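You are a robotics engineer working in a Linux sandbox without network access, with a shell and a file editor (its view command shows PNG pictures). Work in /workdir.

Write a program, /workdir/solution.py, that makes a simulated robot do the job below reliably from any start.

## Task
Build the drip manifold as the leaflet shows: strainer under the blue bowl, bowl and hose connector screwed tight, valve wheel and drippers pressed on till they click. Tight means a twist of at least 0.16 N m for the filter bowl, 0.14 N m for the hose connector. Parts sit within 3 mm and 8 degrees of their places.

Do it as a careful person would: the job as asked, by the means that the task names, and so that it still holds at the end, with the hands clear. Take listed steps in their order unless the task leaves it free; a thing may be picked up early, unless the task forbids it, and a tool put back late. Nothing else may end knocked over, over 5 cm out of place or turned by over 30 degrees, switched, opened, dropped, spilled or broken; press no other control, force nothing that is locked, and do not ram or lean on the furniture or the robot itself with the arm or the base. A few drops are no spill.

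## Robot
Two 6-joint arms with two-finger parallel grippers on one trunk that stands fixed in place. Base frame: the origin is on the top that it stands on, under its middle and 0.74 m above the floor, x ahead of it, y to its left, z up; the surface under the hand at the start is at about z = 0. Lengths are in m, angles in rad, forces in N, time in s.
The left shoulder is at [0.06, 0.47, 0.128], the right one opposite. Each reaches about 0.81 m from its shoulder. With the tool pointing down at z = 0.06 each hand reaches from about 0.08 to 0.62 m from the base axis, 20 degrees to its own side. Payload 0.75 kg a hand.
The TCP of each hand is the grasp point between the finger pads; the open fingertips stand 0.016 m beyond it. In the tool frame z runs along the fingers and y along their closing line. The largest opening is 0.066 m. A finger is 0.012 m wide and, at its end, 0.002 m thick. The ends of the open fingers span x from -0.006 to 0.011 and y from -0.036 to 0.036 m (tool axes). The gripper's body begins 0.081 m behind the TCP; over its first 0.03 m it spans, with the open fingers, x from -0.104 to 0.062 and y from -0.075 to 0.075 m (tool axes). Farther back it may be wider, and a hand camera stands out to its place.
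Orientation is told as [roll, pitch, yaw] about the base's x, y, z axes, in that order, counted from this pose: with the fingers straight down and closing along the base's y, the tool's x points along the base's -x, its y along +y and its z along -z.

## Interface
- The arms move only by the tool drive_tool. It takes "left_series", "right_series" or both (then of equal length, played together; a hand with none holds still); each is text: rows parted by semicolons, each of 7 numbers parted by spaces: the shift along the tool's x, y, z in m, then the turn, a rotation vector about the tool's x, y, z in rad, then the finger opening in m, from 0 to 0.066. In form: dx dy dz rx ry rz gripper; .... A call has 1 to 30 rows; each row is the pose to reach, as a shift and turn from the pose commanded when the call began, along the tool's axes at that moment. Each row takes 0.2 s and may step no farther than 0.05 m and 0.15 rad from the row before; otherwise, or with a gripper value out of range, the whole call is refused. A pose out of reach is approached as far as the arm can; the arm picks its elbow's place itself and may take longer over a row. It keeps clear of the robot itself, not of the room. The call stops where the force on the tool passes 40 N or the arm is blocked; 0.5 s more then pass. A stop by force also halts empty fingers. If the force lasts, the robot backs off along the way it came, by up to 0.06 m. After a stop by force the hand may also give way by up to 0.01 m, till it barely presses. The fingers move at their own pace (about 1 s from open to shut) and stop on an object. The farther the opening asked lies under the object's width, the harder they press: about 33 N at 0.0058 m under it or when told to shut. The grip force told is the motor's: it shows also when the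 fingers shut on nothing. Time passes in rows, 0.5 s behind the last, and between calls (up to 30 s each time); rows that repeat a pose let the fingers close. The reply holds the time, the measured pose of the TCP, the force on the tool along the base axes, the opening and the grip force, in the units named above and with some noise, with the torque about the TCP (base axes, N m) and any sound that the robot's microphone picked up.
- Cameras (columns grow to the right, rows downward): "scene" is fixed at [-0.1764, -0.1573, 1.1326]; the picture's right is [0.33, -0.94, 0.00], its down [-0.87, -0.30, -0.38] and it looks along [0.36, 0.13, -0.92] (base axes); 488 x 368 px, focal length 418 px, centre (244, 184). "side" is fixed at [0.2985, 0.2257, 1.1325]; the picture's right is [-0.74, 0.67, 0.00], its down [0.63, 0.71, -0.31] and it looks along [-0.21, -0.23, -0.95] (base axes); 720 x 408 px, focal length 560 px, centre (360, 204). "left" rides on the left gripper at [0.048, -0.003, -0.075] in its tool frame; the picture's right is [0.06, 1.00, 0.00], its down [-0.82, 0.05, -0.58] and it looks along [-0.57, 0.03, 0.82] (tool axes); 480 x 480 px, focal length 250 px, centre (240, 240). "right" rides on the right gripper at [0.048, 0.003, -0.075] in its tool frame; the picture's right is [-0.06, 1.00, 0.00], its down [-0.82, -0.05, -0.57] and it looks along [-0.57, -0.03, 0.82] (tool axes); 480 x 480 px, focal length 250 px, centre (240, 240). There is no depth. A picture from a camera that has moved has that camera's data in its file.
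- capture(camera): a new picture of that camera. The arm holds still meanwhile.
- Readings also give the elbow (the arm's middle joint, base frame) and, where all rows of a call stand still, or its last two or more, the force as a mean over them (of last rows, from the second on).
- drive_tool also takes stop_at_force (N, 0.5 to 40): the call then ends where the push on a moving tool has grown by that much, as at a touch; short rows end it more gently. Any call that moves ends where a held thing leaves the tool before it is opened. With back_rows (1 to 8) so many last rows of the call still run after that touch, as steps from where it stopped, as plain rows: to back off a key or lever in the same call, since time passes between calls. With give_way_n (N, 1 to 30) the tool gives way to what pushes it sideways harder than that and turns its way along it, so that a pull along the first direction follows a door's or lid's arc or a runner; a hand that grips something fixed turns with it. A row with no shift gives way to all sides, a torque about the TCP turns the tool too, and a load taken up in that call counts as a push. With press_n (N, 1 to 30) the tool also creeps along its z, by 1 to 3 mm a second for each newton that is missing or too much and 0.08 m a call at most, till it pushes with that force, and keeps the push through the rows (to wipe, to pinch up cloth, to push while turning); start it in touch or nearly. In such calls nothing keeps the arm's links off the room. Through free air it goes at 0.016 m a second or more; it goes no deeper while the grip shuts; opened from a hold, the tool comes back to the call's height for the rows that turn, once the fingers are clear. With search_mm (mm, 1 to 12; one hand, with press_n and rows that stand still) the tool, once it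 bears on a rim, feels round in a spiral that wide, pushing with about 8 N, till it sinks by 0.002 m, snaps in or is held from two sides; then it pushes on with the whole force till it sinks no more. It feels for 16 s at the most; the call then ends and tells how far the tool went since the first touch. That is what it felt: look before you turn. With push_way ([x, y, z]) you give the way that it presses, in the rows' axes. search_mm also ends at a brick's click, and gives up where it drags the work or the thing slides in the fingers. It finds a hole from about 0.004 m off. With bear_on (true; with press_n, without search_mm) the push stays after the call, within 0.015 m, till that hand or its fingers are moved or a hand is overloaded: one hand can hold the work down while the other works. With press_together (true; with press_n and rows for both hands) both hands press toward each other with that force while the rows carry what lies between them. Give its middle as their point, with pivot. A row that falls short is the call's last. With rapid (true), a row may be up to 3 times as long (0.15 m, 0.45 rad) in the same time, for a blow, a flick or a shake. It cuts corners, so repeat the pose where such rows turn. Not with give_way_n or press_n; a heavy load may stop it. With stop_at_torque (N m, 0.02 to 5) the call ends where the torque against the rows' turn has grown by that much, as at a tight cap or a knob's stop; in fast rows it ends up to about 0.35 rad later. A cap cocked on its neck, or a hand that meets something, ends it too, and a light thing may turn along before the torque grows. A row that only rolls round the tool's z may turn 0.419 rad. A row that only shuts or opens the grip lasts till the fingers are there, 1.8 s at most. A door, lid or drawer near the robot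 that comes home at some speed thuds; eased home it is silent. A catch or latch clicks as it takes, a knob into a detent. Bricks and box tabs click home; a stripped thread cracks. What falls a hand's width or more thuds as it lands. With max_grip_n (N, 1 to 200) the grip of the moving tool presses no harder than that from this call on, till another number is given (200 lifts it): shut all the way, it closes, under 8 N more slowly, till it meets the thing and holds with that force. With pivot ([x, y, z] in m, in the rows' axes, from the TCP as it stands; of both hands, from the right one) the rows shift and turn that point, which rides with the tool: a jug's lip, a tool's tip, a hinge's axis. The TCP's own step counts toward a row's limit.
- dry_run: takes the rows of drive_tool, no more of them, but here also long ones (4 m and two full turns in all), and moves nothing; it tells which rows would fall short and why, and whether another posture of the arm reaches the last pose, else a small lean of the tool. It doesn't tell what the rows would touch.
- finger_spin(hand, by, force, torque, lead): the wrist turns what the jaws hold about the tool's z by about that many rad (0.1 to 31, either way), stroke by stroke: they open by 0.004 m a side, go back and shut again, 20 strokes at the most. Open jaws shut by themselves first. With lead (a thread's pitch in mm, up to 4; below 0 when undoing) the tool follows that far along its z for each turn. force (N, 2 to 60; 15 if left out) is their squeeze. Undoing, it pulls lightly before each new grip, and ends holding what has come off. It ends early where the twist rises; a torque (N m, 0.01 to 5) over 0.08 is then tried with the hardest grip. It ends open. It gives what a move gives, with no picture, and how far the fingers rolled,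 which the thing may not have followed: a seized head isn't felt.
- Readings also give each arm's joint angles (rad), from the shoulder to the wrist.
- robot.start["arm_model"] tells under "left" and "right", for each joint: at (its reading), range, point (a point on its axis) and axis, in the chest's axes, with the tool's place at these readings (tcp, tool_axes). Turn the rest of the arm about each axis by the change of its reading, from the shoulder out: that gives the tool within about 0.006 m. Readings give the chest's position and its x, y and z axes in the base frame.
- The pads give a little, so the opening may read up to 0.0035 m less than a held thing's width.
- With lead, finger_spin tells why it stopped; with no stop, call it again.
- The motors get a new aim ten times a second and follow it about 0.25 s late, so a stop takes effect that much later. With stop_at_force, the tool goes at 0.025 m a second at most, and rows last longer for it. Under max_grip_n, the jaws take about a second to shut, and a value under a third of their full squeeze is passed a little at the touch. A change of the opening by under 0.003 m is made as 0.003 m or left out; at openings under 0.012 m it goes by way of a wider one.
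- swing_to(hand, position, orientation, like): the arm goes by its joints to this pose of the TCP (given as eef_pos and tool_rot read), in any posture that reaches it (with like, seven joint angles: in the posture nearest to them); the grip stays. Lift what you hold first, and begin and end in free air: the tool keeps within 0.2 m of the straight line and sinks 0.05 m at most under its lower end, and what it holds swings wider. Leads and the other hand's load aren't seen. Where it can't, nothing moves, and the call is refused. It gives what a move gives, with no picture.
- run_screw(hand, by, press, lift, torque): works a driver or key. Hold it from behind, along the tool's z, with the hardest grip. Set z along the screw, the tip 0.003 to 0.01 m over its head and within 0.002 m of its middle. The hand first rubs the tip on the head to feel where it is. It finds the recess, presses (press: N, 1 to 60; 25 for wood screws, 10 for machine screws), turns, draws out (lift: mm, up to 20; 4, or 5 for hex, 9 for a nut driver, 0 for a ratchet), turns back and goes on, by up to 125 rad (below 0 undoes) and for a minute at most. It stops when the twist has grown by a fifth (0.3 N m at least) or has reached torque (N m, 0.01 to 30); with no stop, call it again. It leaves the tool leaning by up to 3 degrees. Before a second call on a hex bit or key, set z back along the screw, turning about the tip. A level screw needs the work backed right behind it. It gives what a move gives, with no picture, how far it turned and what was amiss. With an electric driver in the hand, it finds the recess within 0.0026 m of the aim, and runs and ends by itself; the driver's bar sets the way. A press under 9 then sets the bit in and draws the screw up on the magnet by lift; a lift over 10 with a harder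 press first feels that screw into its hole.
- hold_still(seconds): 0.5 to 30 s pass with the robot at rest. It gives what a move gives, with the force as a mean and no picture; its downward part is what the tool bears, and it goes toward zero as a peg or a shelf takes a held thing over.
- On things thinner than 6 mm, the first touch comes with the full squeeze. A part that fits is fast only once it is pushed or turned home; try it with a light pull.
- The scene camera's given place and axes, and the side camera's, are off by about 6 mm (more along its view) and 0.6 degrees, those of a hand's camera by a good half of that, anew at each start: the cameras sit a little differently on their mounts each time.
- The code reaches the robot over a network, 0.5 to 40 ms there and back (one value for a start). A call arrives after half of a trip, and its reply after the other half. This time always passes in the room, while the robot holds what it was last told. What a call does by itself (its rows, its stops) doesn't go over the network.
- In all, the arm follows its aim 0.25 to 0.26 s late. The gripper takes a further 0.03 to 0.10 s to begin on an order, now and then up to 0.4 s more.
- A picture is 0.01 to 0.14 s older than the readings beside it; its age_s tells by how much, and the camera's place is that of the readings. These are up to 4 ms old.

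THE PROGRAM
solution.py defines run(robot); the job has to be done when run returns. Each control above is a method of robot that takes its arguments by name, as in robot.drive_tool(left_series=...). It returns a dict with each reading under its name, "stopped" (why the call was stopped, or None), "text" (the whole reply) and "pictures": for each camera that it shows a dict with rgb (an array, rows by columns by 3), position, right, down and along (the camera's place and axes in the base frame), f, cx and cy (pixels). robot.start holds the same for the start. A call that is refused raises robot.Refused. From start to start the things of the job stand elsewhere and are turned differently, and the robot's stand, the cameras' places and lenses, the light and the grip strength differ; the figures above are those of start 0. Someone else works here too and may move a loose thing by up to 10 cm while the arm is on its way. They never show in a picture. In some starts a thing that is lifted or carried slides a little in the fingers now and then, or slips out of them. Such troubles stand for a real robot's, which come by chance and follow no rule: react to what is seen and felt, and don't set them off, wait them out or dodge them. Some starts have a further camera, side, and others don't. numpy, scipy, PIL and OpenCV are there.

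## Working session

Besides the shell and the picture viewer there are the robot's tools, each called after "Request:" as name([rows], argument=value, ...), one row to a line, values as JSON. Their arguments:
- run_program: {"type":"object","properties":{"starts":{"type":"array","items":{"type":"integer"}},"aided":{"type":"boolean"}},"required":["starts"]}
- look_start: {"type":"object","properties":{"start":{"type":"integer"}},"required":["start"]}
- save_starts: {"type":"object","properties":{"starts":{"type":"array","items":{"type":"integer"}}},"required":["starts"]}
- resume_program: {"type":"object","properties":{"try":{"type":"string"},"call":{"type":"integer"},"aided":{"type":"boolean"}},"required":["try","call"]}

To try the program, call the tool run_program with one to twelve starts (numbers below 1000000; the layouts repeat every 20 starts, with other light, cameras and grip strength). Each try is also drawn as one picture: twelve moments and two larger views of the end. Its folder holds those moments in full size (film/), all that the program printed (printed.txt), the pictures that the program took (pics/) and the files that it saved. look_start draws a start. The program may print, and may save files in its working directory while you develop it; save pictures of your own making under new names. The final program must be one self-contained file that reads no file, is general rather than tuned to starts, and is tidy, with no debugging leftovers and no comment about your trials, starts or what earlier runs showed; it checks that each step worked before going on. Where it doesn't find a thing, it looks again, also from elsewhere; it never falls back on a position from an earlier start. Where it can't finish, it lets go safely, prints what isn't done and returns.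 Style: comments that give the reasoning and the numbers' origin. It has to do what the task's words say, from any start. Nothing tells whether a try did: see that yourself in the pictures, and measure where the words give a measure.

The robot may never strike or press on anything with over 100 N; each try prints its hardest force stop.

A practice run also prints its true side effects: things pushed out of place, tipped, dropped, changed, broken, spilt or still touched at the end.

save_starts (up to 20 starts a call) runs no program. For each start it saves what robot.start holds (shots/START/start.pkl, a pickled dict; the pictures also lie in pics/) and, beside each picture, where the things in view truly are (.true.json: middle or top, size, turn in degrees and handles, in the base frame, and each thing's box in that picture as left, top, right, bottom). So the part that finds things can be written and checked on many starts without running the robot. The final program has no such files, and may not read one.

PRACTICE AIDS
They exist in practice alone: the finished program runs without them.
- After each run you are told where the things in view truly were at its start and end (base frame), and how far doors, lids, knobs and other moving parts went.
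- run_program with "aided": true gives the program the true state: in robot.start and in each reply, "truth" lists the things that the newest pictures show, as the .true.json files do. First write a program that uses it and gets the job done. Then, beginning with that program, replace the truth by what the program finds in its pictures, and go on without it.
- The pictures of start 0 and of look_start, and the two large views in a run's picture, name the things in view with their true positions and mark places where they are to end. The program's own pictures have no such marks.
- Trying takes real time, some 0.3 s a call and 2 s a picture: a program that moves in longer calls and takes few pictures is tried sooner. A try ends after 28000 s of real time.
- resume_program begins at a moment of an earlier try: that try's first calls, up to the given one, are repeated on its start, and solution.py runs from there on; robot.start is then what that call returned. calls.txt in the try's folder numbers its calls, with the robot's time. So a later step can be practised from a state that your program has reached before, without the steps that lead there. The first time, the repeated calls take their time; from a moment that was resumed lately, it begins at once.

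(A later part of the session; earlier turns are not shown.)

```bash
cd /workdir && cat src/50_job.py src/55_fitting.py exp/dbg.py exp/e8.py
```

```text
# ----------------------------------------------------------------------------------------------
# Handling: looking round, and taking, carrying and leaving parts.
# ----------------------------------------------------------------------------------------------

class Handling:
    def __init__(self, robot):
        self.world = World(robot)
        self.plan = Planner(self.world)
        self.searched = {}  # for each part, how many places it has been looked for from

    # ------------------------------------------------------------------ moving

    def go(self, arm, pose, above=0.0):
        goal = arm.joints_for(pose)
        if goal is None:
            raise Setback("the place is out of reach")
        for leg in self.plan.route(arm, raised(arm, goal, pose[2, 3] + above)):
            arm.follow(leg)

    def park(self, arm):
        parking = self.plan.parking(arm)
        if np.linalg.norm(arm.pose[:3, 3] - parking[:3, 3]) > 0.04:
            self.go(arm, parking)

    def travel(self, arm, pose, above=0.0):
        self.park(self.world.other(arm))
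        self.go(arm, pose, above)

    def rise(self, arm, by):
        arm.glide(arm.pose_at(raised(arm, arm.q, arm.pose[2, 3] + by)))

    # ------------------------------------------------------------------ looking round

    def lookouts(self, near):
        """All (arm, pose) to look from: both arms' first ones, and then their second ones, and so on."""
        arms = sorted(self.world.arms, key=lambda arm: arm.reach(near))
        places = [(rank, arm, pose) for arm in arms for rank, pose in enumerate(self.plan.lookouts(arm))]
        return [place[1:] for place in sorted(places, key=lambda place: place[0])]

    def survey(self):
        world = self.world
        large, views = [*world.fixtures, world.leaflet], []

        def unsure():  # a thing in plain view scores 0.75 or more
            return [body for body in large if world.scores.get(body, 0) < 0.7]

        for view in world.fixed_views():
            world.find_large(view, large)
            views.append(view)
        for arm in world.arms:  # above the leaflet's top, wherever that stands
            self.rise(arm, max(0.31 - arm.pose[2, 3], 0.01))
        for arm in world.arms:
            self.park(arm)
        for view in world.fixed_views() if unsure() else ():
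            world.find_large(view, unsure())
            views.append(view)
        for count, (arm, pose) in enumerate(self.lookouts(np.zeros(3))):
            if not unsure() or count >= 2 and all(body.pose is not None for body in world.fixtures):
                break
            self.travel(arm, pose)
            world.find_large(world.hand_view(arm), unsure())
        if any(body.pose is None for body in world.fixtures):
            raise Setback("the manifold or the board of parts is not to be seen")
        for arm, pose in self.lookouts(world.manifold.position)[:2]:
            self.travel(arm, pose)
            views.append(world.look(arm))
        world.wide_views = [(view, shows_stuff(view, "bench")) for view in views]
        for view in views[:-3:-1]:
            world.review_parts(view)

    def search(self, part):
        """Looks from ever other places till a part is found; the fixed cameras come last."""
        world = self.world
        places = self.lookouts(world.board.position if part.last_seen is None else part.last_seen)
        for _ in places:
            self.searched[part] = count = self.searched.get(part, 0 if part.last_seen is not None else 2) + 1
            arm, pose = places[(count - 1) % len(places)]
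            self.travel(arm, pose)
            world.review_parts(world.look(arm))
            if part.pose is not None:
                return
        self.park(arm)
        for view in world.fixed_views():
            world.review_parts(view)
        if part.pose is None:
            raise Setback("it is not to be seen")

    # ------------------------------------------------------------------ taking and leaving

    def sight(self, arm, part):
        """Finds a part's exact place from close by."""
        world = self.world
        if part.state == "started":
            world.loosen(world.manifold, 0.0015)  # it is not fixed, and gives a little to the work
        view = world.look(arm)
        if not (world.see_seated if part.state == "started" else world.see_resting)(view, part).accepted:
            part.lose()
            world.review_parts(view)
            raise Setback("it is not where it was")
        return view

    def take(self, arm, part, pose):
        """Comes down over a part, looking from two heights, and grips it."""
        in_hand = inverse(pose) @ part.pose
        arm.opening = approach_opening(part)
        self.travel(arm, pose, part.clear_height)
        self.world.review_parts(self.sight(arm, part), but=part)
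        pose = part.pose @ inverse(in_hand)
        if Clearance(self.world, arm, [part], arm.opening).of_hand(shifted(pose, 0.01 * UP)) < 0:
            raise Setback("another thing is in the fingers' way")
        arm.glide(shifted(pose, 0.005 * UP))
        self.sight(arm, part)
        pose = part.pose @ inverse(in_hand)
        arm.hover(pose, PINCH, 0.004, 0.001)
        arm.follow([arm.lowered(arm.q, PINCH, placed(pose, PINCH)[2])] * 2)
        self.grip(arm, part)

    def grip(self, arm, part):
        """The strainer's thin mesh gets a light grip; the others need all of it for twist and push."""
        arm.jaws(0, max_grip_n=12 if part.fit == "stand" else 200)
        if not self.holds(arm, part):
            arm.jaws(approach_opening(part))
            raise Setback("the fingers have not got it")
        self.world.bodies()
        part.in_hand = inverse(arm.pose) @ part.pose
        part.in_hand[1, 3] = 0  # the pads have brought it to their middle
        arm.held, part.on_manifold = part, None
        if part.state == "loose":
            part.state = "held"

    def holds(self, arm, part):
        """The opening may read 3.5 mm less than a held thing's width."""
        return -0.005 < arm.width - part.grip_width < 0.004

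    def release(self, arm):
        part = arm.held
        self.world.bodies()
        if part.state == "held":
            part.state = "loose"
        else:
            part.on_manifold = inverse(self.world.manifold.pose) @ part.pose
        arm.held = None
        arm.jaws(release_opening(part))

    def see_held(self, arm):
        """Finds how the part sits in the fingers now, since it may have slid; False if that isn't seen."""
        view = self.world.look(arm)
        if not self.holds(arm, arm.held):
            raise Setback("it has slipped out of the fingers")
        return any(self.world.see_held(view, arm, doubt).accepted for doubt in (1, 3))

    def upright_at(self, arm, position):
        """The pose, nearest to the present one, in which the held part stands upright at a position."""
        part = arm.held
        self.world.bodies()
        return frame(position, turn(np.cross(part.axis, UP)) @ part.pose[:3, :3]) @ inverse(part.in_hand)

    def put_down(self, arm, part):
        """Leaves a held part on a free place, for the other hand or for a better grip."""
        rest, pose = self.plan.relay(arm, part, part.in_hand)
        self.travel(arm, pose, 0.03)
        self.see_held(arm)
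        pose = self.upright_at(arm, rest[:3, 3]) if rest[2, 2] > 0.8 else pose
        arm.glide(shifted(pose, 0.003 * UP))
        arm.glide(shifted(arm.pose, (pose[2, 3] - arm.pose[2, 3] - 0.001) * UP), push=3)
        self.release(arm)
        part.pose = frame(np.r_[part.position[:2], rest[2, 3]], np.eye(3) if rest[2, 2] > 0.8 else part.pose[:3, :3])
        self.rise(arm, part.clear_height)
        self.sight(arm, part)


# ----------------------------------------------------------------------------------------------
# The job. Each part goes from loose to held, started and home; after a setback the hands draw
# back, and the next step is chosen by the state that the part is then found in.
# ----------------------------------------------------------------------------------------------

class Job(Handling):
    OVER_ALL = 0.145  # the bowl's top, at 0.131 m, is the highest thing on the manifold
    MOST_STEPS = 30  # for one part; it takes 4 to 7 when all goes well

    def off_seat(self, part):
        """How far a part is beside its place and above it, and how much it leans."""
        self.world.bodies()
        shift = part.position - self.plan.seat(part)[:3, 3]
        return np.linalg.norm(shift[:2]), shift[2], np.linalg.norm(part.axis[:2]) + (part.axis[2] < 0)

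    def centred(self, part):
        beside, _, lean = self.off_seat(part)
        return beside < 0.0025 and lean < 0.12

    def fitting_pose(self, arm, part):
        """The hand's pose for the held part's place; None if it takes the other hand or a new grip."""
        if arm in self.plan.fitters(part) and slant(part.in_hand) < MOST_SLANT[part.fit] + 0.08:
            best = self.plan.placing(arm, part, part.in_hand, self.plan.seat(part))

    # ------------------------------------------------------------------ onto the seat

    def start(self, arm, part, pose):
        """Sets a held part onto its seat, looking first from above all that may have been moved."""
        depth, planned = part.rim - part.seat[2], self.plan.seat(part)
        self.travel(arm, pose, self.OVER_ALL - part.seat[2])
        if not self.see_held(arm):
            return self.put_down(arm, part)
        if np.linalg.norm(twist_to(planned, self.plan.seat(part))[:3]) > 0.01 or self.fitting_pose(arm, part) is None:
            return
        pose = self.upright_at(arm, self.plan.seat(part)[:3, 3])
        arm.glide(arm.pose_at(raised(arm, arm.joints_for(pose, arm.q), pose[2, 3] + depth + 0.012)))
        for attempt in range(6):
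            if not self.see_held(arm):
                raise Setback("it is not to be seen between the fingers")
            foot = part.in_hand[:3, 3]
            pose = self.upright_at(arm, placed(self.plan.seat(part), (depth - 0.001) * UP))
            landed = arm.lowered(arm.q, foot, part.rim - 0.001)
            miss = np.linalg.norm((placed(arm.pose_at(landed), foot) - placed(pose, foot))[:2])
            if attempt and miss < 0.0005 + 0.0001 * attempt:
                break
            arm.hover(pose, foot, 0.005, 0.0004)
        part.state = "started"
        arm.follow(arm.swing(arm.q, arm.lowered(arm.q, foot, part.rim - 0.003)), push=0)

    def take_off(self, arm, part, why):
        """Lifts a part that has not gone onto its seat, to start it anew."""
        part.state, part.fast, part.twists = "held", False, []
        raise Setback(why)

    def stand(self, arm, part):
        """The strainer is only lowered into the filter head, with little more than the joints' friction."""
        for push in (3, 6):
            arm.glide(shifted(arm.pose, -self.off_seat(part)[1] * UP), 0.003, push=push)
            if self.off_seat(part)[1] < 0.0015:
                return True
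        self.take_off(arm, part, "it has caught on the filter head")

    # ------------------------------------------------------------------ push fits

    def push_home(self, arm, pose, most):
        """Pushes the hand toward a pose, ever harder while it sticks, till a snap is heard, the force
        reads most (N), or it is 3 mm past the pose. Returns whether it snapped."""
        snaps, push = arm.snaps, 3
        while arm.snaps == snaps and push < 45 and arm.pose[2, 3] > pose[2, 3] - 0.003:
            height = arm.pose[2, 3]
            try:
                arm.glide(shifted(pose, (height - 0.001 - pose[2, 3]) * UP), push=push)
            except Setback:  # the robot's own limit of 40 N
                break
            if arm.force[2] > most:
                break
            push += 3 * (arm.pose[2, 3] > height - 0.001)
        arm.glide(arm.pose, push=0)
        return arm.snaps > snaps

    def press(self, arm, part):
        """From about 25 N on, a part slides between the pads; if that is too little, press_down follows."""
        if self.push_home(arm, self.upright_at(arm, self.plan.seat(part)[:3, 3]), 22):
            return True
        if self.see_held(arm) and not self.centred(part):
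            self.take_off(arm, part, "it has missed its seat")
        return False

    def press_down(self, arm, part):
        """Presses with the fingertips on the part's top, 10 mm apart to leave a nozzle free."""
        axes = tool_axes(heading(arm.pose[:3, 1]) - np.pi / 2)
        proud = self.off_seat(part)[1]
        pose = frame(placed(self.plan.seat(part), (part.body_height + proud) * UP) - axes @ TIPS, axes)
        arm.jaws(0.01)
        arm.hover(pose, TIPS, part.height - part.body_height + 0.004)
        arm.hover(pose, TIPS, 0.003)
        arm.follow(arm.swing(arm.q, arm.lowered(arm.q, TIPS, placed(pose, TIPS)[2])), push=0)
        part.fast = self.push_home(arm, shifted(pose, -max(proud, 0) * UP), 36)
        self.rise(arm, 0.025)

    # ------------------------------------------------------------------ threads

    def screw(self, arm, part):
        """Strokes of the wrist, with a new grip for each. Both threads take three turns."""
        arm.glide(shifted(arm.pose, -0.003 * UP), push=4)
        back, forth = self.plan.stroke(arm, part)
        if forth - back < 0.3:
            raise Setback("there is no room to turn it")
        yaw, first, turned = heading(arm.pose[:3, 1]) - np.pi / 2, self.off_seat(part)[1], forth
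        while not self.tighten(arm, part, forth - back if turned > forth else forth):
            if turned > 4 * np.pi and self.off_seat(part)[1] > max(first - 0.001, 0.005):
                self.take_off(arm, part, "its thread has not taken")
            if turned > 10 * np.pi:
                raise Setback("it does not come tight")
            self.release(arm)
            for _ in range(3):
                arm.glide(self.plan.grip_pose(part, tool_axes(yaw - back), 0))
                self.sight(arm, part)
                if np.linalg.norm(placed(arm.pose, PINCH) - placed(part.pose, part.grip_height * UP)) < 0.0025:
                    break
            self.grip(arm, part)
            turned += forth - back
        return True

    def tighten(self, arm, part, angle):
        """One stroke, in steps after each of which the twist is read. Returns whether the part is tight.

        The seal takes up some 0.45 N m a rad over the last half rad, and then comes a hard stop. So steps
        of 0.25 rad can't pass it unfelt, and those of 0.05 rad end it gently. What is read beyond the drag
        of the free thread has to be 0.05 N m more than the task asks: five times its scatter."""
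        gripped, centre, twists = arm.pose, part.position, part.twists
        done, step = 0, 0.1
        while done < angle - 0.01:
            done = min(done + step, angle)
            pose = spun(gripped, centre, done)
            arm.glide(shifted(pose, (arm.pose[2, 3] - 0.0002 - pose[2, 3]) * UP), push=4)
            drag = np.clip(np.median(twists[:30]), 0.02, 0.12) if len(twists) > 5 else 0.06
            twists.append(arm.mean_twist() if arm.twist > drag + 0.06 else arm.twist)
            step = 0.05 if max(twists[-2:]) > drag + 0.06 else 0.25
            # A weak grip may slip before that; turning on would only walk the part out of the pads.
            slips = max(twists[-6:]) > max(twists[-3:]) and max(twists[-6:]) > drag + part.tight
            if twists[-1] > drag + part.tight + 0.05 or slips:
                return True
        return False

    # ------------------------------------------------------------------ the order of things

    def inspect(self, part):
        """Looks at a part that has been left on its seat, and goes on with it if it is not home."""
        arm = min(self.plan.fitters(part), key=lambda arm: np.linalg.norm(arm.pose[:3, 3] - part.position))
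        grip = self.plan.grip(arm, part, 0)
        if grip is None:
            raise Setback("no hand can get at it")
        arm.opening = approach_opening(part)
        self.travel(arm, grip[1], part.clear_height)
        self.sight(arm, part)
        # Heights are seen to 1.5 mm; a part that has missed its seat stands 6 mm too high, or more.
        if part.fast and self.centred(part) and self.off_seat(part)[1] < 0.004:
            part.state = "home"
        elif part.fit == "press" and self.centred(part):
            self.press_down(arm, part)
        else:
            part.fast = False
            self.take(arm, part, grip[1])
            if part.fit != "screw":
                self.take_off(arm, part, "it does not sit right")

    def advance(self, part):
        """The one step that brings a part nearer to its place."""
        arm = next((arm for arm in self.world.arms if arm.held is part), None)
        self.world.bodies()
        if part.pose is None:
            self.search(part)
        elif part.state == "loose":
            arm, pose = self.plan.fetch(part)
            self.take(arm, part, pose)
            self.rise(arm, 0.03)
        elif part.state == "held":
            pose = self.fitting_pose(arm, part)
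            self.put_down(arm, part) if pose is None else self.start(arm, part, pose)
        elif arm:
            part.fast = dict(stand=self.stand, screw=self.screw, press=self.press)[part.fit](arm, part)
            self.release(arm)
            self.rise(arm, part.clear_height)
        else:
            self.inspect(part)

    def recover(self):
        """After a setback: finds out what the hands still hold, and lifts them off the work."""
        for arm in self.world.arms:
            part = arm.held
            if part:
                arm.jaws(0)
                if part.state == "started":
                    self.release(arm)
                elif not self.holds(arm, part):
                    self.release(arm)
                    part.lose()
            if arm.pose[2, 3] < 0.17:
                self.rise(arm, 0.04)

    def fit(self, part):
        trouble = "it would not go home"
        for _ in range(self.MOST_STEPS):
            try:
                self.advance(part)
            except Setback as setback:
                trouble = setback
                with contextlib.suppress(Setback):
                    self.recover()
            if part.state == "home":
                return
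        raise Setback(f"{part.name}: {trouble}")

    def check_all(self):
        """A last look at all that can be seen; a part that has left its place counts as lost."""
        world = self.world
        arm, pose = self.lookouts(world.manifold.position)[0]
        self.travel(arm, pose)
        view = world.look(arm)
        for part in world.parts[1:]:
            share = colour_share(view, part, world.bodies(but=[part]))
            if view.located and share is not None and share < 0.2:
                part.state = "started"

    def build(self):
        self.survey()
        world = self.world
        # The drippers are one step. Those nearest to the fetching arm's foot are hard to get at, so they
        # come last, when their neighbours are gone.
        supplier = min(world.arms, key=lambda arm: arm.reach(world.board.position))
        drippers = sorted(world.parts[4:], key=lambda part: 0 if part.pose is None else -supplier.reach(part.position))
        for part in world.parts[:4] + drippers:
            self.fit(part)
        self.check_all()
        for part in world.parts:
            if part.state != "home":
                self.fit(part)

    def withdraw(self):
        """Leaves what is still held where it can't fall, and takes the hands away."""
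        for arm in self.world.arms:
            if arm.held:
                with contextlib.suppress(Setback):
                    self.put_down(arm, arm.held)
        for arm in sorted(self.world.arms, key=lambda arm: arm.pose[2, 3]):
            with contextlib.suppress(Setback):
                self.park(arm)


def run(robot):
    job = Job(robot)
    try:
        job.build()
    except Setback as setback:
        print(f"Stopped: {setback}.")
    job.withdraw()
    undone = [part.name for part in job.world.parts if part.state != "home"]
    print("Not done: " + ", ".join(undone) + "." if undone else "The manifold is built.")


# ======== experiment helpers
import pickle, time, traceback, sys
np.set_printoptions(suppress=True, linewidth=200, precision=1)
class Logged:
    def __init__(s, r):
        s._r = r; s.start = r.start; s.Refused = r.Refused; s.log = [('start', {}, r.start)]; s.truth = r.start.get('truth')
    def __getattr__(s, n):
        def f(**kw):
            o = getattr(s._r, n)(**kw); s.log.append((n, kw, o))
            if o.get('truth'): s.truth = o['truth']
            e = extra(o)
            if e and n != 'capture': say('   !!', e)
            return o
        return f
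    def save(s): pickle.dump(s.log, open('log.pkl', 'wb'))
LOG = []; ROB = [None]
def say(*a):
    r = ROB[0]; LOG.append(f"{len(r.log)-1 if r else 0:4d} " + ' '.join(str(x) for x in a))
NPIC = [0]
def draw(view, fits, name, k=2):
    im = cv2.resize(((view.rgb / 255.) ** .7 * 255).astype(np.uint8), None, fx=k, fy=k, interpolation=cv2.INTER_CUBIC)
    m = cv2.resize(view.hidden, None, fx=k, fy=k, interpolation=cv2.INTER_NEAREST)
    cv2.drawContours(im, cv2.findContours(m, cv2.RETR_LIST, cv2.CHAIN_APPROX_SIMPLE)[0], -1, (255, 255, 0), 1)
    for f in fits:
        for p, g in zip(view.pixels(f.edges.points), f.good):
            cv2.circle(im, tuple(((p + 0.5) * k * 16 - 8).astype(int)), 16, (0, 255, 0) if g else (255, 0, 0), -1, cv2.LINE_AA, 4)
    cv2.imwrite(f'{name}.jpg', im[..., ::-1])
def tell(name):
    r = ROB[0]
    return [(t['centre'], t['tilt'], t['yaw'], t['foot_top_z']) for t in (r.truth or []) if t['name'] == name]
def extra(o):
    return ' | '.join(l for l in o['text'].split('\n') if l and not l.startswith(('left_', 'right_', 'clock', 'chest', 'left joints', 'right joints', 'stops so far')))
def inhand(T):
    return f'foot {T[:3, 3] * 1000} axis {np.degrees(T[:2, 2])}'
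def hook(cls, name, after=None, before=None):
    if not hasattr(cls, name): return
    old = getattr(cls, name)
    def new(self, *a, **k):
        if before: before(self, *a, **k)
        r = old(self, *a, **k)
        if after: after(self, r, *a, **k)
        return r
    setattr(cls, name, new)
W = [None]
def onman(p):
    return inverse(W[0].manifold.pose @ frame(p.seat)) @ p.pose
def install_hooks():
    def looked(w, v, arm):
        W[0] = w; v.tag = f'd{len(ROB[0].log)-1:04d}'; v.fits = [v.fit]; draw(v, v.fits, v.tag)
        say(f' look {arm.side[0]} loc={int(v.located)}', [(v.fit.matches(i)[0], round(float(v.fit.matches(i)[1]), 2)) for i in (0, 1)], 'bias', arm.bias[:3] * 1000, 'man', w.manifold.position[:2] * 1000, f'{np.degrees(heading(w.manifold.pose[:3,0])):.1f}', f"t={arm.reply['clock']:.0f}")
    hook(World, 'look', looked)
    def fitted(kind):
        def f(w, fit, view, p, *a):
            if isinstance(p, Arm): p = p.held
            if DEPTH[0]: return
            if hasattr(view, 'tag'): view.fits.append(fit); draw(view, view.fits, view.tag)
            c, s = fit.matches()
            say(f'  {kind} {p.colour} ok={int(fit.accepted)} {c} {s:.2f}', inhand(p.in_hand) + ' | seat ' + inhand(onman(p)) if kind == 'held' else inhand(onman(p)) if kind == 'seated' else inhand(p.pose), tell(p.name) if ROB[0].truth and kind != 'resting' else '')
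        return f
    hook(World, 'see_held', fitted('held')); hook(World, 'see_seated', fitted('seated')); hook(World, 'see_resting', fitted('resting'))
    DEPTH = [0]
    def down(*a, **k): DEPTH[0] += 1
    def found(w, r, view, p): DEPTH[0] -= 1; say('  find', p.colour, None if p.pose is None else f'{inhand(p.pose)} up {p.axis[2]:.2f}')
    hook(World, 'find_part', found, down)
    def reviewed(w, r, view, **k): DEPTH[0] -= 1
    hook(World, 'review_parts', reviewed, down)
    hook(Job, 'advance', None, lambda j, p: say(f'== {p.name} {p.state}'))
    hook(Job, 'recover', None, lambda j: say('  ** SETBACK', sys.exc_info()[1]))
    hook(Arm, 'mean_twist', lambda a, r: say(f'  mean twist {r:.3f}'))
    hook(Planner, 'stroke', lambda p, r, *a: say('  stroke', np.round(r, 2).tolist()))
    hook(World, 'find_large', lambda w, r, v, bs: say('  large', {b.name: round(float(s), 2) for b, s in w.scores.items()}))
    hook(Arm, 'hover', lambda a, r, *x: say(f'  hover {r*1000:.2f}'))
    hook(Arm, 'jaws', lambda a, r, o, **k: say(f"  jaws {o*1000:.0f} -> {a.width*1000:.1f} {r[a.side+'_gripper_force']}"))
    def followed(a, r, path, push=None, **k):
        if push is not None:
            s = ''
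            if a.held: a.held.pose = a.pose @ a.held.in_hand; s = inhand(onman(a.held)) if a.held.state != 'held' or np.linalg.norm(onman(a.held)[:2, 3]) < 0.02 else inhand(a.held.pose)
            say(f'  push {push:.0f} {s} F {a.force} tw {a.twist:.2f} roll {a.q[5]:.3f} lag {(a.aim-a.q)[5]*1000:.0f} w {a.width*1000:.1f}')
    hook(Arm, 'follow', followed)
    hook(Handling, 'go', lambda j, r, a, pose, above=0: say(f'  go {a.side[0]} {a.pose[:3,3]*1000} yaw {np.degrees(heading(a.pose[:3,1]))-90:.0f} lean {np.degrees(np.arcsin(a.pose[2,0])):.0f}'))
def debug_run(robot, body):
    r = ROB[0] = Logged(robot); install_hooks(); t0 = time.time()
    try: body(r)
    except Exception: say(traceback.format_exc()); print(traceback.format_exc()[-600:])
    finally:
        r.save(); open('log.txt', 'w').write('\n'.join(LOG) + '\n'); print('calls', len(r.log), 'real', round(time.time() - t0))
plain_run = run
def run(robot): debug_run(robot, plain_run)
```

```bash
cd /workdir && ls runs/014_start0 | head -20; ls runs/014_start0 | wc -l; nproc; free -g; grep -n "==\|SETBACK\|!!" runs/014_start50/log.txt | head -100
```

```text
calls.txt
d0008.jpg
d0011.jpg
d0013.jpg
d0018.jpg
d0022.jpg
d0025.jpg
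d0027.jpg
d0036.jpg
d0041.jpg
d0044.jpg
d0046.jpg
d0053.jpg
d0055.jpg
d0064.jpg
d0070.jpg
d0073.jpg
d0075.jpg
d0082.jpg
d0087.jpg
122
2
               total        used        free      shared  buff/cache   available
Mem:               3           0           3           0           0           3
Swap:              0           0           0
26:  18 == strainer loose
34:  26 == strainer held
44:  41 == strainer started
47:  44 == strainer started
51:  46 == filter bowl loose
59:  55 == filter bowl held
67:  64 == filter bowl loose
72:  66   ** SETBACK it is not where it was
73:  67 == filter bowl loose
78:  69   ** SETBACK it is not where it was
79:  70 == filter bowl loose
84:  72   ** SETBACK it is not where it was
85:  73 == filter bowl loose
90:  75   ** SETBACK it is not where it was
91:  76 == filter bowl loose
98:  80   ** SETBACK it is not where it was
99:  81 == filter bowl loose
104:  83   ** SETBACK it is not where it was
105:  84 == filter bowl loose
110:  86   ** SETBACK it is not where it was
111:  87 == filter bowl loose
119:  95 == filter bowl held
129: 112 == filter bowl started
251: 247 == filter bowl started
255: 249 == hose connector loose
263: 259 == hose connector held
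273: 270 == hose connector started
465: 473 == hose connector started
469: 475 == valve wheel loose
477: 484 == valve wheel held
485: 493 == valve wheel loose
494: 503 == valve wheel held
504: 511 == valve wheel started
514: 521    !! heard: snap
518: 524 == valve wheel started
522: 526 == green dripper loose
531: 536 == green dripper held
539: 545 == green dripper loose
548: 556 == green dripper held
564: 581 == green dripper started
579: 594 == green dripper started
584: 596   ** SETBACK it is not where it was
585: 597 == green dripper loose
593: 606 == green dripper held
603: 614 == green dripper started
610: 621    !! heard: snap
614: 624 == green dripper started
618: 626 == green dripper loose
627: 635 == green dripper held
635: 642 == green dripper loose
644: 652 == green dripper held
654: 662 == green dripper started
660: 668    !! heard: snap
664: 671 == green dripper started
668: 673 == red dripper loose
677: 682 == red dripper held
685: 689 == red dripper loose
694: 699 == red dripper held
704: 712 == red dripper started
712: 720    !! heard: snap
716: 723 == red dripper started
720: 725 == red dripper loose
729: 735 == red dripper held
737: 742 == red dripper loose
746: 754 == red dripper held
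756: 765 == red dripper started
765: 774    !! heard: snap
769: 777 == red dripper started
```

```bash
cd /workdir && grep -n "dripper" runs/014_start0/log.txt | head -30; awk '/== red dripper loose/{c++} c==1' runs/014_start0/log.txt | head -70 | cut -c1-220
```

```text
517: 560 == green dripper loose
526: 570 == green dripper held
534: 577 == green dripper loose
543: 588 == green dripper held
553: 597 == green dripper started
566: 609 == green dripper started
570: 611 == green dripper loose
579: 621 == green dripper held
587: 630 == green dripper loose
596: 639 == green dripper held
606: 649 == green dripper started
617: 659 == green dripper started
621: 661 == red dripper loose
630: 671 == red dripper held
638: 680 == red dripper loose
647: 693 == red dripper held
660: 703 == red dripper started
670: 712 == red dripper started
674: 714 == red dripper loose
683: 728 == red dripper held
691: 737 == red dripper loose
700: 750 == red dripper held
716: 788 == red dripper started
730: 801 == red dripper started
736: 804 == red dripper loose
740: 806 == red dripper loose
742: 806 == red dripper loose
744: 806 == red dripper loose
746: 806 == red dripper loose
748: 806 == red dripper loose
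 661 == red dripper loose
 662   go r [ 279.  -359.4  299.4] yaw 34 lean -0
 664   go l [ 63.2 256.2  79.4] yaw -90 lean 9
 665  look l loc=1 [(18, 0.41), (137, 1.0)] bias [ 0.2 -0.1 -0.2] man [ 156.9 -171.9] -97.8 t=1000
 665   resting red ok=1 55 1.00 foot [ 63.4 258.6   9. ] axis [0. 0.] 
 667  look l loc=1 [(0, 0.0), (73, 1.0)] bias [ 0.1  0.  -0.1] man [ 156.9 -171.9] -97.8 t=1002
 667   resting red ok=1 62 0.97 foot [ 63.3 258.5   9. ] axis [0. 0.] 
 668   hover 0.14
 670   jaws 0 -> 18.9 32.4
 671 == red dripper held
 674   go l [286.9   1.1  53.3] yaw -60 lean 8
 675  look l loc=0 [(1, 0.33), (0, 0.0)] bias [0. 0. 0.] man [ 156.9 -171.9] -97.8 t=1014
 675   held red ok=1 36 1.00 foot [-1.  -0.1 20.9] axis [ 9.1 -0. ] | seat foot [-342.7  104.   -31.5] axis [-0.6 -0.6] [([0.071, 0.308, 0.022], 0, 86.0, [0.009, 0.034]), ([0.289, 0.002, 0.046], 1, 116.0, [0.033, 0.059])
 677   push 3 foot [284.1   5.5  -1.2] axis [ 0.5 -0.1] F [ 1.3 -5.6 13. ] tw 0.04 roll 0.036 lag -2 w 18.9
 678   jaws 34 -> 33.9 0.0
 680  look l loc=0 [(10, 0.33), (0, 0.0)] bias [0. 0. 0.] man [ 156.9 -171.9] -97.8 t=1019
 680   resting red ok=1 60 1.00 foot [284.    5.3   0. ] axis [0. 0.] 
```

```bash
cd /workdir && sed -n 543,740p runs/014_start0/log.txt | sed 's/ \[(\[.*$//' | cut -c1-170
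```

```text
 588 == green dripper held
 590   go r [ 142.5 -280.2  172.9] yaw 68 lean -1
 591  look r loc=1 [(312, 0.94), (0, 0.0)] bias [ 0.1  0.2 -0. ] man [ 156.7 -171.7] -97.8 t=901
 591   held green ok=1 41 0.91 foot [ 2.1 -0.2 23. ] axis [-0.8 -0.1] | seat foot [-1.2  0.3 85.6] axis [ 0.7 -0. ]
 593  look r loc=1 [(280, 0.97), (0, 0.0)] bias [0.1 0.2 0.1] man [ 156.6 -171.8] -97.8 t=903
 593   held green ok=1 36 0.80 foot [ 1.9 -0.1 23.2] axis [-0.5 -0.2] | seat foot [ 0.4 -0.6 19.7] axis [ 0.5 -0.4]
 595   hover 0.36
 596  look r loc=1 [(265, 0.94), (0, 0.0)] bias [-0.1  0.2  0. ] man [ 156.7 -171.9] -97.8 t=906
 596   held green ok=1 36 0.86 foot [ 1.8 -0.1 23.3] axis [-0.5 -0.2] | seat foot [-1.7  0.1 11.5] axis [ 1.3 -0.1]
 597   push 0 foot [ 0.3 -0.1  5.7] axis [-0.3  0.3] F [0.7 3.5 2.3] tw -0.01 roll 0.004 lag -4 w 18.7
 597 == green dripper started
 598   push 3 foot [0.6 0.2 4.3] axis [-0.4 -0. ] F [1.2 6.1 1.9] tw 0.03 roll 0.014 lag -6 w 18.7
 599   push 3 foot [0.6 0.2 3.6] axis [-0.2 -0.1] F [1.4 3.9 2.3] tw -0.02 roll 0.010 lag -5 w 18.7
 600   push 6 foot [ 0.5 -0.1  2.2] axis [-0.1 -0.1] F [2.7 3.6 2.1] tw -0.00 roll 0.011 lag -6 w 18.7
 601   push 6 foot [ 0.6 -0.1  1.1] axis [-0.2 -0. ] F [-0.2 -0.8  9.1] tw -0.01 roll 0.009 lag -4 w 18.7
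 602   push 6 foot [0.4 0.  1.1] axis [-0.1 -0.1] F [ 0.1  0.4 13. ] tw 0.01 roll 0.009 lag -1 w 18.7
 603   push 9 foot [-0.1  0.1  1. ] axis [-0.  -0.1] F [ 0.3  0.2 16.8] tw -0.03 roll 0.009 lag -1 w 18.7
 604   push 12 foot [-0.1  0.1  0.9] axis [-0.  -0.1] F [ 0.2 -0.2 18.2] tw -0.01 roll 0.009 lag -1 w 18.7
 605   push 15 foot [-0.1  0.2  0.9] axis [ 0.  -0.1] F [-0.4  1.9 19.8] tw -0.06 roll 0.009 lag -1 w 18.7
 606    !! heard: snap
 606   push 18 foot [ 0.2 -0.1 -0.1] axis [ 0.1 -0. ] F [ 0.   4.  20.5] tw 0.06 roll 0.007 lag 1 w 18.7
 607   push 0 foot [ 0.2 -0.1 -0.1] axis [ 0.1 -0. ] F [-2.1 -1.6 10.8] tw 0.03 roll 0.005 lag -1 w 18.7
 608   jaws 34 -> 33.9 0.2
 609 == green dripper started
 610   go r [ 142.3 -282.2  135.6] yaw 60 lean 0
 611  look r loc=1 [(365, 0.93), (0, 0.0)] bias [0. 0. 0.] man [ 156.7 -172.2] -97.7 t=920
 611   seated green ok=1 55 0.96 foot [ 0.4 -0.3 -0.1] axis [ 0.2 -0. ]
 611 == green dripper loose
 612   go r [ 279.9 -359.4  299.6] yaw 34 lean -0
 614   go l [ 59.7 207.7  80. ] yaw -90 lean 0
 615  look l loc=1 [(64, 0.47), (78, 1.0)] bias [ 0.1 -0.1 -0. ] man [ 156.7 -172.1] -97.8 t=932
 615   resting green ok=1 60 1.00 foot [ 59.9 208.9   9. ] axis [0. 0.] 
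 617  look l loc=1 [(24, 0.36), (56, 1.0)] bias [ 0.1 -0.1 -0. ] man [ 156.7 -172.2] -97.8 t=933
 617   resting green ok=1 62 0.85 foot [ 59.8 209.    9. ] axis [0. 0.] 
 618   hover 0.19
 620   jaws 0 -> 18.9 32.7
 621 == green dripper held
 624   go l [286.7   3.   53.2] yaw -60 lean -1
 625  look l loc=0 [(3, 1.0), (0, 0.0)] bias [0. 0. 0.] man [ 156.7 -172.2] -97.8 t=945
 625   held green ok=1 45 1.00 foot [ 0.7 -0.1 21.2] axis [-0.  -0.1] | seat foot [-263.5  104.7  -31.9] axis [-0.4 -0.5]
 627   push 3 foot [284.3   5.5  -0.9] axis [ 0.3 -0.2] F [-0.5  1.3  6.1] tw 0.02 roll 0.045 lag -0 w 18.9
 628   jaws 34 -> 33.9 0.1
 630  look l loc=0 [(8, 0.42), (0, 0.0)] bias [0. 0. 0.] man [ 156.7 -172.2] -97.8 t=950
 630   resting green ok=1 64 1.00 foot [284.4   5.    0. ] axis [0. 0.] 
 630 == green dripper loose
 631   go l [279.8 360.6 304.6] yaw -34 lean -1
 632   go r [286.1   4.7  67.5] yaw 60 lean 1
 633  look r loc=0 [(0, 0.0), (1, 0.08)] bias [0. 0. 0.] man [ 156.7 -172.2] -97.8 t=959
 633   resting green ok=1 62 1.00 foot [284.5   5.1  -0. ] axis [0. 0.] 
 635  look r loc=0 [(0, 0.0), (0, 0.0)] bias [0. 0. 0.] man [ 156.7 -172.2] -97.8 t=961
 635   resting green ok=1 73 1.00 foot [284.8   5.1   0. ] axis [0. 0.] 
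 636   hover 0.97
 638   jaws 0 -> 18.7 32.8
 639 == green dripper held
 641   go r [ 147.5 -241.3  166.5] yaw 67 lean -1
 642  look r loc=1 [(263, 0.97), (0, 0.0)] bias [ 0.  -0.1 -0. ] man [ 156.6 -172.1] -97.7 t=970
 642   held green ok=1 34 0.85 foot [ 1.7 -0.2 17.3] axis [-0.4 -0.2] | seat foot [-0.7  0.2 85.1] axis [ 0.3 -0.1]
 644  look r loc=1 [(216, 0.92), (0, 0.0)] bias [-0.  -0.1  0.1] man [ 156.7 -172.1] -97.7 t=972
 644   held green ok=1 34 0.87 foot [ 1.6 -0.2 17.5] axis [-0.4 -0.2] | seat foot [-0.1 -0.6 20.2] axis [0.1 0.1]
 647   hover 0.13
 648  look r loc=1 [(201, 0.91), (0, 0.0)] bias [-0.1 -0.   0.2] man [ 156.7 -172.1] -97.7 t=975
 648   held green ok=1 34 0.87 foot [ 1.3 -0.1 17.9] axis [-0.3 -0.2] | seat foot [-1.3  0.1 11. ] axis [ 1.4 -0.3]
 649   push 0 foot [0.1 0.2 5.9] axis [ 0.1 -0.1] F [0.4 1.5 1.5] tw -0.00 roll 0.045 lag 3 w 18.7
 649 == green dripper started
 650   push 3 foot [0.5 0.1 5.2] axis [-0. -0.] F [1.1 1.8 3.1] tw -0.02 roll 0.045 lag 3 w 18.7
 651   push 6 foot [0.5 0.2 3.1] axis [-0.2 -0. ] F [-0.5  3.5  4. ] tw 0.01 roll 0.044 lag 4 w 18.7
 652   push 6 foot [0.3 0.2 1.5] axis [-0.4  0.1] F [1.2 2.1 3.9] tw 0.01 roll 0.044 lag 4 w 18.7
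 653   push 6 foot [0.3 0.1 1.1] axis [-0.1 -0. ] F [1.4 5.  7.5] tw -0.01 roll 0.045 lag 3 w 18.7
 654   push 9 foot [0.1 0.3 1. ] axis [ 0.1 -0.1] F [ 1.2  1.5 15. ] tw -0.03 roll 0.045 lag 3 w 18.7
 655   push 12 foot [0.  0.3 0.9] axis [ 0.1 -0.2] F [ 0.8  1.7 16.5] tw -0.02 roll 0.049 lag -1 w 18.7
 656    !! heard: snap
 656   push 15 foot [ 0.2  0.  -0.2] axis [ 0.2 -0.2] F [ 1.8  5.5 14.2] tw -0.02 roll 0.049 lag -1 w 18.7
 657   push 0 foot [ 0.2  0.1 -0.3] axis [ 0.2 -0.2] F [ 0.4  3.7 10.2] tw -0.04 roll 0.049 lag 3 w 18.7
 658   jaws 34 -> 33.7 0.1
 659 == green dripper started
 660   go r [ 147.9 -242.9  135. ] yaw 75 lean -0
 661  look r loc=1 [(324, 0.89), (53, 1.0)] bias [-0.  0.  0.] man [ 156.9 -171.9] -97.8 t=988
 661   seated green ok=1 53 0.95 foot [ 0.3 -0.1 -0.2] axis [ 0.2 -0.5]
 661 == red dripper loose
 662   go r [ 279.  -359.4  299.4] yaw 34 lean -0
 664   go l [ 63.2 256.2  79.4] yaw -90 lean 9
 665  look l loc=1 [(18, 0.41), (137, 1.0)] bias [ 0.2 -0.1 -0.2] man [ 156.9 -171.9] -97.8 t=1000
 665   resting red ok=1 55 1.00 foot [ 63.4 258.6   9. ] axis [0. 0.] 
 667  look l loc=1 [(0, 0.0), (73, 1.0)] bias [ 0.1  0.  -0.1] man [ 156.9 -171.9] -97.8 t=1002
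 667   resting red ok=1 62 0.97 foot [ 63.3 258.5   9. ] axis [0. 0.] 
 668   hover 0.14
 670   jaws 0 -> 18.9 32.4
 671 == red dripper held
 674   go l [286.9   1.1  53.3] yaw -60 lean 8
 675  look l loc=0 [(1, 0.33), (0, 0.0)] bias [0. 0. 0.] man [ 156.9 -171.9] -97.8 t=1014
 675   held red ok=1 36 1.00 foot [-1.  -0.1 20.9] axis [ 9.1 -0. ] | seat foot [-342.7  104.   -31.5] axis [-0.6 -0.6]
 677   push 3 foot [284.1   5.5  -1.2] axis [ 0.5 -0.1] F [ 1.3 -5.6 13. ] tw 0.04 roll 0.036 lag -2 w 18.9
 678   jaws 34 -> 33.9 0.0
 680  look l loc=0 [(10, 0.33), (0, 0.0)] bias [0. 0. 0.] man [ 156.9 -171.9] -97.8 t=1019
 680   resting red ok=1 60 1.00 foot [284.    5.3   0. ] axis [0. 0.] 
 680 == red dripper loose
 681   go l [279.3 361.3 304.1] yaw -34 lean -1
 682   go r [286.3   5.   68.5] yaw 60 lean 1
 683  look r loc=0 [(12, 0.67), (0, 0.0)] bias [0. 0. 0.] man [ 156.9 -171.9] -97.8 t=1029
 683   resting red ok=1 60 1.00 foot [284.2   5.4   0. ] axis [0. 0.] 
 685  look r loc=0 [(0, 0.0), (0, 0.0)] bias [0. 0. 0.] man [ 156.9 -171.9] -97.8 t=1030
 685   resting red ok=1 69 0.95 foot [284.3   5.4   0. ] axis [0. 0.] 
 690   hover 0.44
 692   jaws 0 -> 18.7 33.1
 693 == red dripper held
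 694   go r [ 137.1 -319.9  169.7] yaw 67 lean -1
 695  look r loc=1 [(219, 0.93), (0, 0.0)] bias [0.1 0.  0. ] man [ 156.8 -172. ] -97.8 t=1043
 695   held red ok=1 34 0.87 foot [ 1.4 -0.1 19.1] axis [-0.3 -0.1] | seat foot [-1.8  0.6 86.6] axis [ 0.4 -0.3]
 697  look r loc=1 [(184, 0.93), (0, 0.0)] bias [0.  0.1 0.1] man [ 156.8 -172.1] -97.8 t=1045
 697   held red ok=1 35 0.88 foot [ 1.5 -0.1 19. ] axis [-0.6 -0.1] | seat foot [ 1.1 -0.  20.1] axis [-0.2  0.1]
 698   hover 0.21
 699  look r loc=1 [(163, 0.9), (0, 0.0)] bias [0.1 0.1 0.1] man [ 156.7 -172.1] -97.8 t=1046
 699   held red ok=1 34 0.81 foot [ 2.1 -0.1 18.4] axis [-1.1 -0.1] | seat foot [-0.8  0.3 11.6] axis [ 0.7 -0.1]
 701   hover 0.14
 702  look r loc=1 [(163, 0.9), (0, 0.0)] bias [0.1 0.1 0.1] man [ 156.7 -172.2] -97.8 t=1048
 702   held red ok=1 33 0.85 foot [ 2.3 -0.  18.1] axis [-1.3 -0.1] | seat foot [-1.3  0.4 11.3] axis [ 1.4 -0.5]
 703   push 0 foot [-1.7  0.5 10.2] axis [ 1.2 -0.1] F [-0.4 -1.  19.8] tw -0.04 roll -0.067 lag -1 w 18.7
 703 == red dripper started
 704   push 3 foot [ 0.1 -0.2  9.4] axis [0.1 0.2] F [ 0.9 -1.5  0.4] tw 0.03 roll -0.067 lag -1 w 18.7
 705   push 6 foot [ 1.5 -0.5  6.8] axis [-0.4  0.3] F [2.  2.4 3.4] tw -0.02 roll -0.068 lag -1 w 18.7
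 706   push 6 foot [ 1.3 -0.6  4.9] axis [-0.2  0.3] F [1.3 0.6 3.6] tw 0.00 roll -0.066 lag -3 w 18.7
 707   push 6 foot [ 1.4 -0.5  3.2] axis [-0.2  0.3] F [1.1 0.9 3.5] tw -0.01 roll -0.066 lag -3 w 18.7
 708   push 6 foot [ 1.3 -0.4  2.5] axis [-0.1  0.2] F [0.3 1.5 9.5] tw 0.02 roll -0.066 lag -3 w 18.7
 709    !! heard: snap
 709   push 9 foot [ 1.  -0.2  1.5] axis [-0.1  0.1] F [-1.3 -2.7 13.9] tw -0.01 roll -0.063 lag -6 w 18.7
 710   push 0 foot [ 1.2 -0.2  1.5] axis [-0.1  0.1] F [-1.3 -2.5 13.2] tw -0.03 roll -0.063 lag -9 w 18.7
 711   jaws 34 -> 33.9 0.1
 712 == red dripper started
 713   go r [ 136.8 -323.4  137. ] yaw 60 lean -0
 714  look r loc=1 [(257, 0.89), (0, 0.0)] bias [0. 0. 0.] man [ 156.6 -172.3] -97.7 t=1060
 714   seated red ok=1 54 0.90 foot [ 1.1 -0.4  2.4] axis [-0.3 -0.2]
 714 == red dripper loose
 715   go r [ 279.  -359.2  300.1] yaw 34 lean 0
 717   go l [ 66.4 303.5  78. ] yaw -90 lean 26
 718  look l loc=1 [(0, 0.0), (85, 1.0)] bias [ 0.1 -0.1 -0. ] man [ 156.6 -172.3] -97.7 t=1072
 718   resting red ok=1 49 0.98 foot [ 67.1 308.3   9. ] axis [0. 0.] 
 720  look l loc=1 [(0, 0.0), (56, 1.0)] bias [ 0.1  0.2 -0. ] man [ 156.5 -172.3] -97.7 t=1074
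 720   resting red ok=1 49 0.98 foot [ 66.8 308.2   9. ] axis [0. 0.] 
 725   hover 0.47
 727   jaws 0 -> 18.9 32.3
 728 == red dripper held
 731   go l [119.7  87.1  59.7] yaw -106 lean 25
 732  look l loc=1 [(0, 0.0), (44, 1.0)] bias [-0.1  0.1  0.1] man [ 156.5 -172.2] -97.7 t=1090
 732   held red ok=1 30 1.00 foot [-2.2 -0.1 19.3] axis [24.7 -0.3] | seat foot [-290.4  -70.9  -22.5] axis [-0.  0.]
 734   push 3 foot [119.8  94.7   9.8] axis [-0.1 -0. ] F [-0.9 -4.2 14.5] tw -0.05 roll -0.337 lag 6 w 18.9
 735   jaws 34 -> 34.1 0.1
 737  look l loc=1 [(0, 0.0), (64, 1.0)] bias [-0.1  0.2  0.2] man [ 156.5 -172.2] -97.7 t=1096
 737   resting red ok=1 49 0.98 foot [119.7  95.1   9. ] axis [0. 0.] 
 737 == red dripper loose
 738   go l [279.  361.5 302.1] yaw -35 lean -1
 739   go r [124.9  93.6  75.3] yaw 90 lean -8
 740  look r loc=1 [(0, 0.0), (126, 0.88)] bias [-0.1  0.1 -0. ] man [ 156.5 -172.2] -97.7 t=1106
 740   resting red ok=1 77 1.00 foot [119.9  94.9   9. ] axis [0. 0.] 
 742  look r loc=1 [(0, 0.0), (111, 0.99)] bias [-0.   0.1  0.1] man [ 156.5 -172.2] -97.7 t=1108
 742   resting red ok=1 77 0.96 foot [120.1  94.8   8.9] axis [0. 0.] 
 747   hover 0.59
 749   jaws 0 -> 18.3 33.1
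 750 == red dripper held
 752   go r [ 152.8 -200.6  175.1] yaw 68 lean -10
 753  look r loc=1 [(194, 0.98), (0, 0.0)] bias [-0.1 -0.1 -0. ] man [ 156.6 -172.1] -97.7 t=1121
 753   held red ok=1 18 0.51 foot [ 6.3  0.  23.1] axis [-9.9 -0.1] | seat foot [-1.  -0.4 87.2] axis [0.1 0. ]
 755  look r loc=1 [(162, 0.98), (0, 0.0)] bias [-0.  -0.1  0.2] man [ 156.6 -172.1] -97.7 t=1123
 755   held red ok=1 27 0.69 foot [ 7.5 -0.  22.3] axis [-10.6  -0.1] | seat foot [ 1.9  1.  21.7] axis [-0.6  0.1]
 766   hover 2.09
 767  look r loc=1 [(139, 0.98), (0, 0.0)] bias [-0.1 -0.   0.2] man [ 156.7 -172. ] -97.7 t=1134
 767   held red ok=1 26 0.72 foot [ 7.9  0.  21.7] axis [-11.   -0.1] | seat foot [ 2.  -0.9  9.7] axis [-0.1 -0.2]
 778   hover 0.56
 779  look r loc=1 [(138, 0.97), (0, 0.0)] bias [-0.1 -0.1  0.2] man [ 156.7 -172. ] -97.7 t=1144
 779   held red ok=1 28 0.74 foot [ 8.4  0.1 21.2] axis [-11.3  -0.1] | seat foot [0.8 0.1 9.7] axis [0.1 0.2]
 786   hover 0.06
 787  look r loc=1 [(138, 0.99), (0, 0.0)] bias [-0.1  0.   0.2] man [ 156.8 -172. ] -97.7 t=1151
 787   held red ok=1 27 0.73 foot [ 8.6  0.1 20.8] axis [-11.6  -0.1] | seat foot [-1.1  0.2 13.8] axis [ 1.  -0.3]
 788   push 0 foot [-1.9  0.4 10.3] axis [ 0.6 -0.2] F [-1.6 -2.7 14.3] tw 0.01 roll 0.088 lag 7 w 18.3
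 788 == red dripper started
 789   push 3 foot [-2.   0.2 10.3] axis [ 0.6 -0.1] F [-0.3  2.5 11.6] tw 0.00 roll 0.084 lag 4 w 18.3
 790   push 6 foot [-1.9  0.3 10.3] axis [0.7 0. ] F [ 0.4  2.7 11.6] tw 0.03 roll 0.084 lag 7 w 18.3
 791   push 9 foot [-1.9  0.3 10.3] axis [0.7 0. ] F [ 0.9  3.4 12.2] tw -0.04 roll 0.084 lag 7 w 18.3
 792   push 12 foot [-1.9  0.2 10.3] axis [ 0.6 -0.2] F [ 1.2  3.6 11.8] tw -0.05 roll 0.087 lag 4 w 18.3
 793   push 15 foot [-1.9  0.2 10.3] axis [ 0.6 -0.2] F [ 1.9  3.3 14.4] tw 0.01 roll 0.087 lag 1 w 18.3
 794   push 18 foot [-1.9  0.1 10.3] axis [ 0.6 -0.2] F [ 1.6  5.4 18.3] tw 0.01 roll 0.083 lag 5 w 18.3
 795   push 21 foot [-1.8  0.1 10.2] axis [ 0.6 -0.2] F [ 2.7  6.7 19.4] tw -0.04 roll 0.084 lag 7 w 18.3
 796   push 24 foot [-1.8  0.1 10.2] axis [ 0.6 -0.2] F [ 3.3  7.1 19.7] tw 0.02 roll 0.084 lag 7 w 18.3
 797   push 27 foot [-1.7 -0.1  9.5] axis [ 0.6 -0.1] F [ 4.2 13.5 22.5] tw -0.05 roll 0.085 lag 6 w 18.3
 798   push 0 foot [-1.7  0.1  9.6] axis [ 0.7 -0.1] F [-0.8 -2.3  9.6] tw 0.01 roll 0.087 lag 4 w 18.3
 799  look r loc=1 [(132, 0.99), (0, 0.0)] bias [ 0.1 -0.   0.2] man [ 156.8 -172. ] -97.7 t=1162
 799   held red ok=1 23 0.57 foot [ 8.6  0.1 20.2] axis [-11.8  -0.1] | seat foot [-1.6  0.3 10.1] axis [ 0.4 -0.1]
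 800   jaws 34 -> 33.2 0.0
 801 == red dripper started
 802   go r [ 153.6 -201.2  146.3] yaw 75 lean -0
 803  look r loc=1 [(263, 0.93), (70, 1.0)] bias [-0. -0. -0.] man [ 156.6 -171.8] -97.7 t=1167
 803   seated red ok=0 0 0.00 foot [-1.6  0.3 10.1] axis [ 0.4 -0.1]
 803   find red None
 803   ** SETBACK it is not where it was
 804 == red dripper loose
 805   go r [ 159.3 -249.8  291.1] yaw 88 lean 23
 806  look r loc=1 [(440, 0.93), (116, 0.91)] bias [ 0.  -0.1 -0.1] man [ 156.6 -171.7] -97.7 t=1171
 806   find red foot [ 317.  -314.5    9.7] axis [26.7 50.7] up -0.00
 806 == red dripper loose
```

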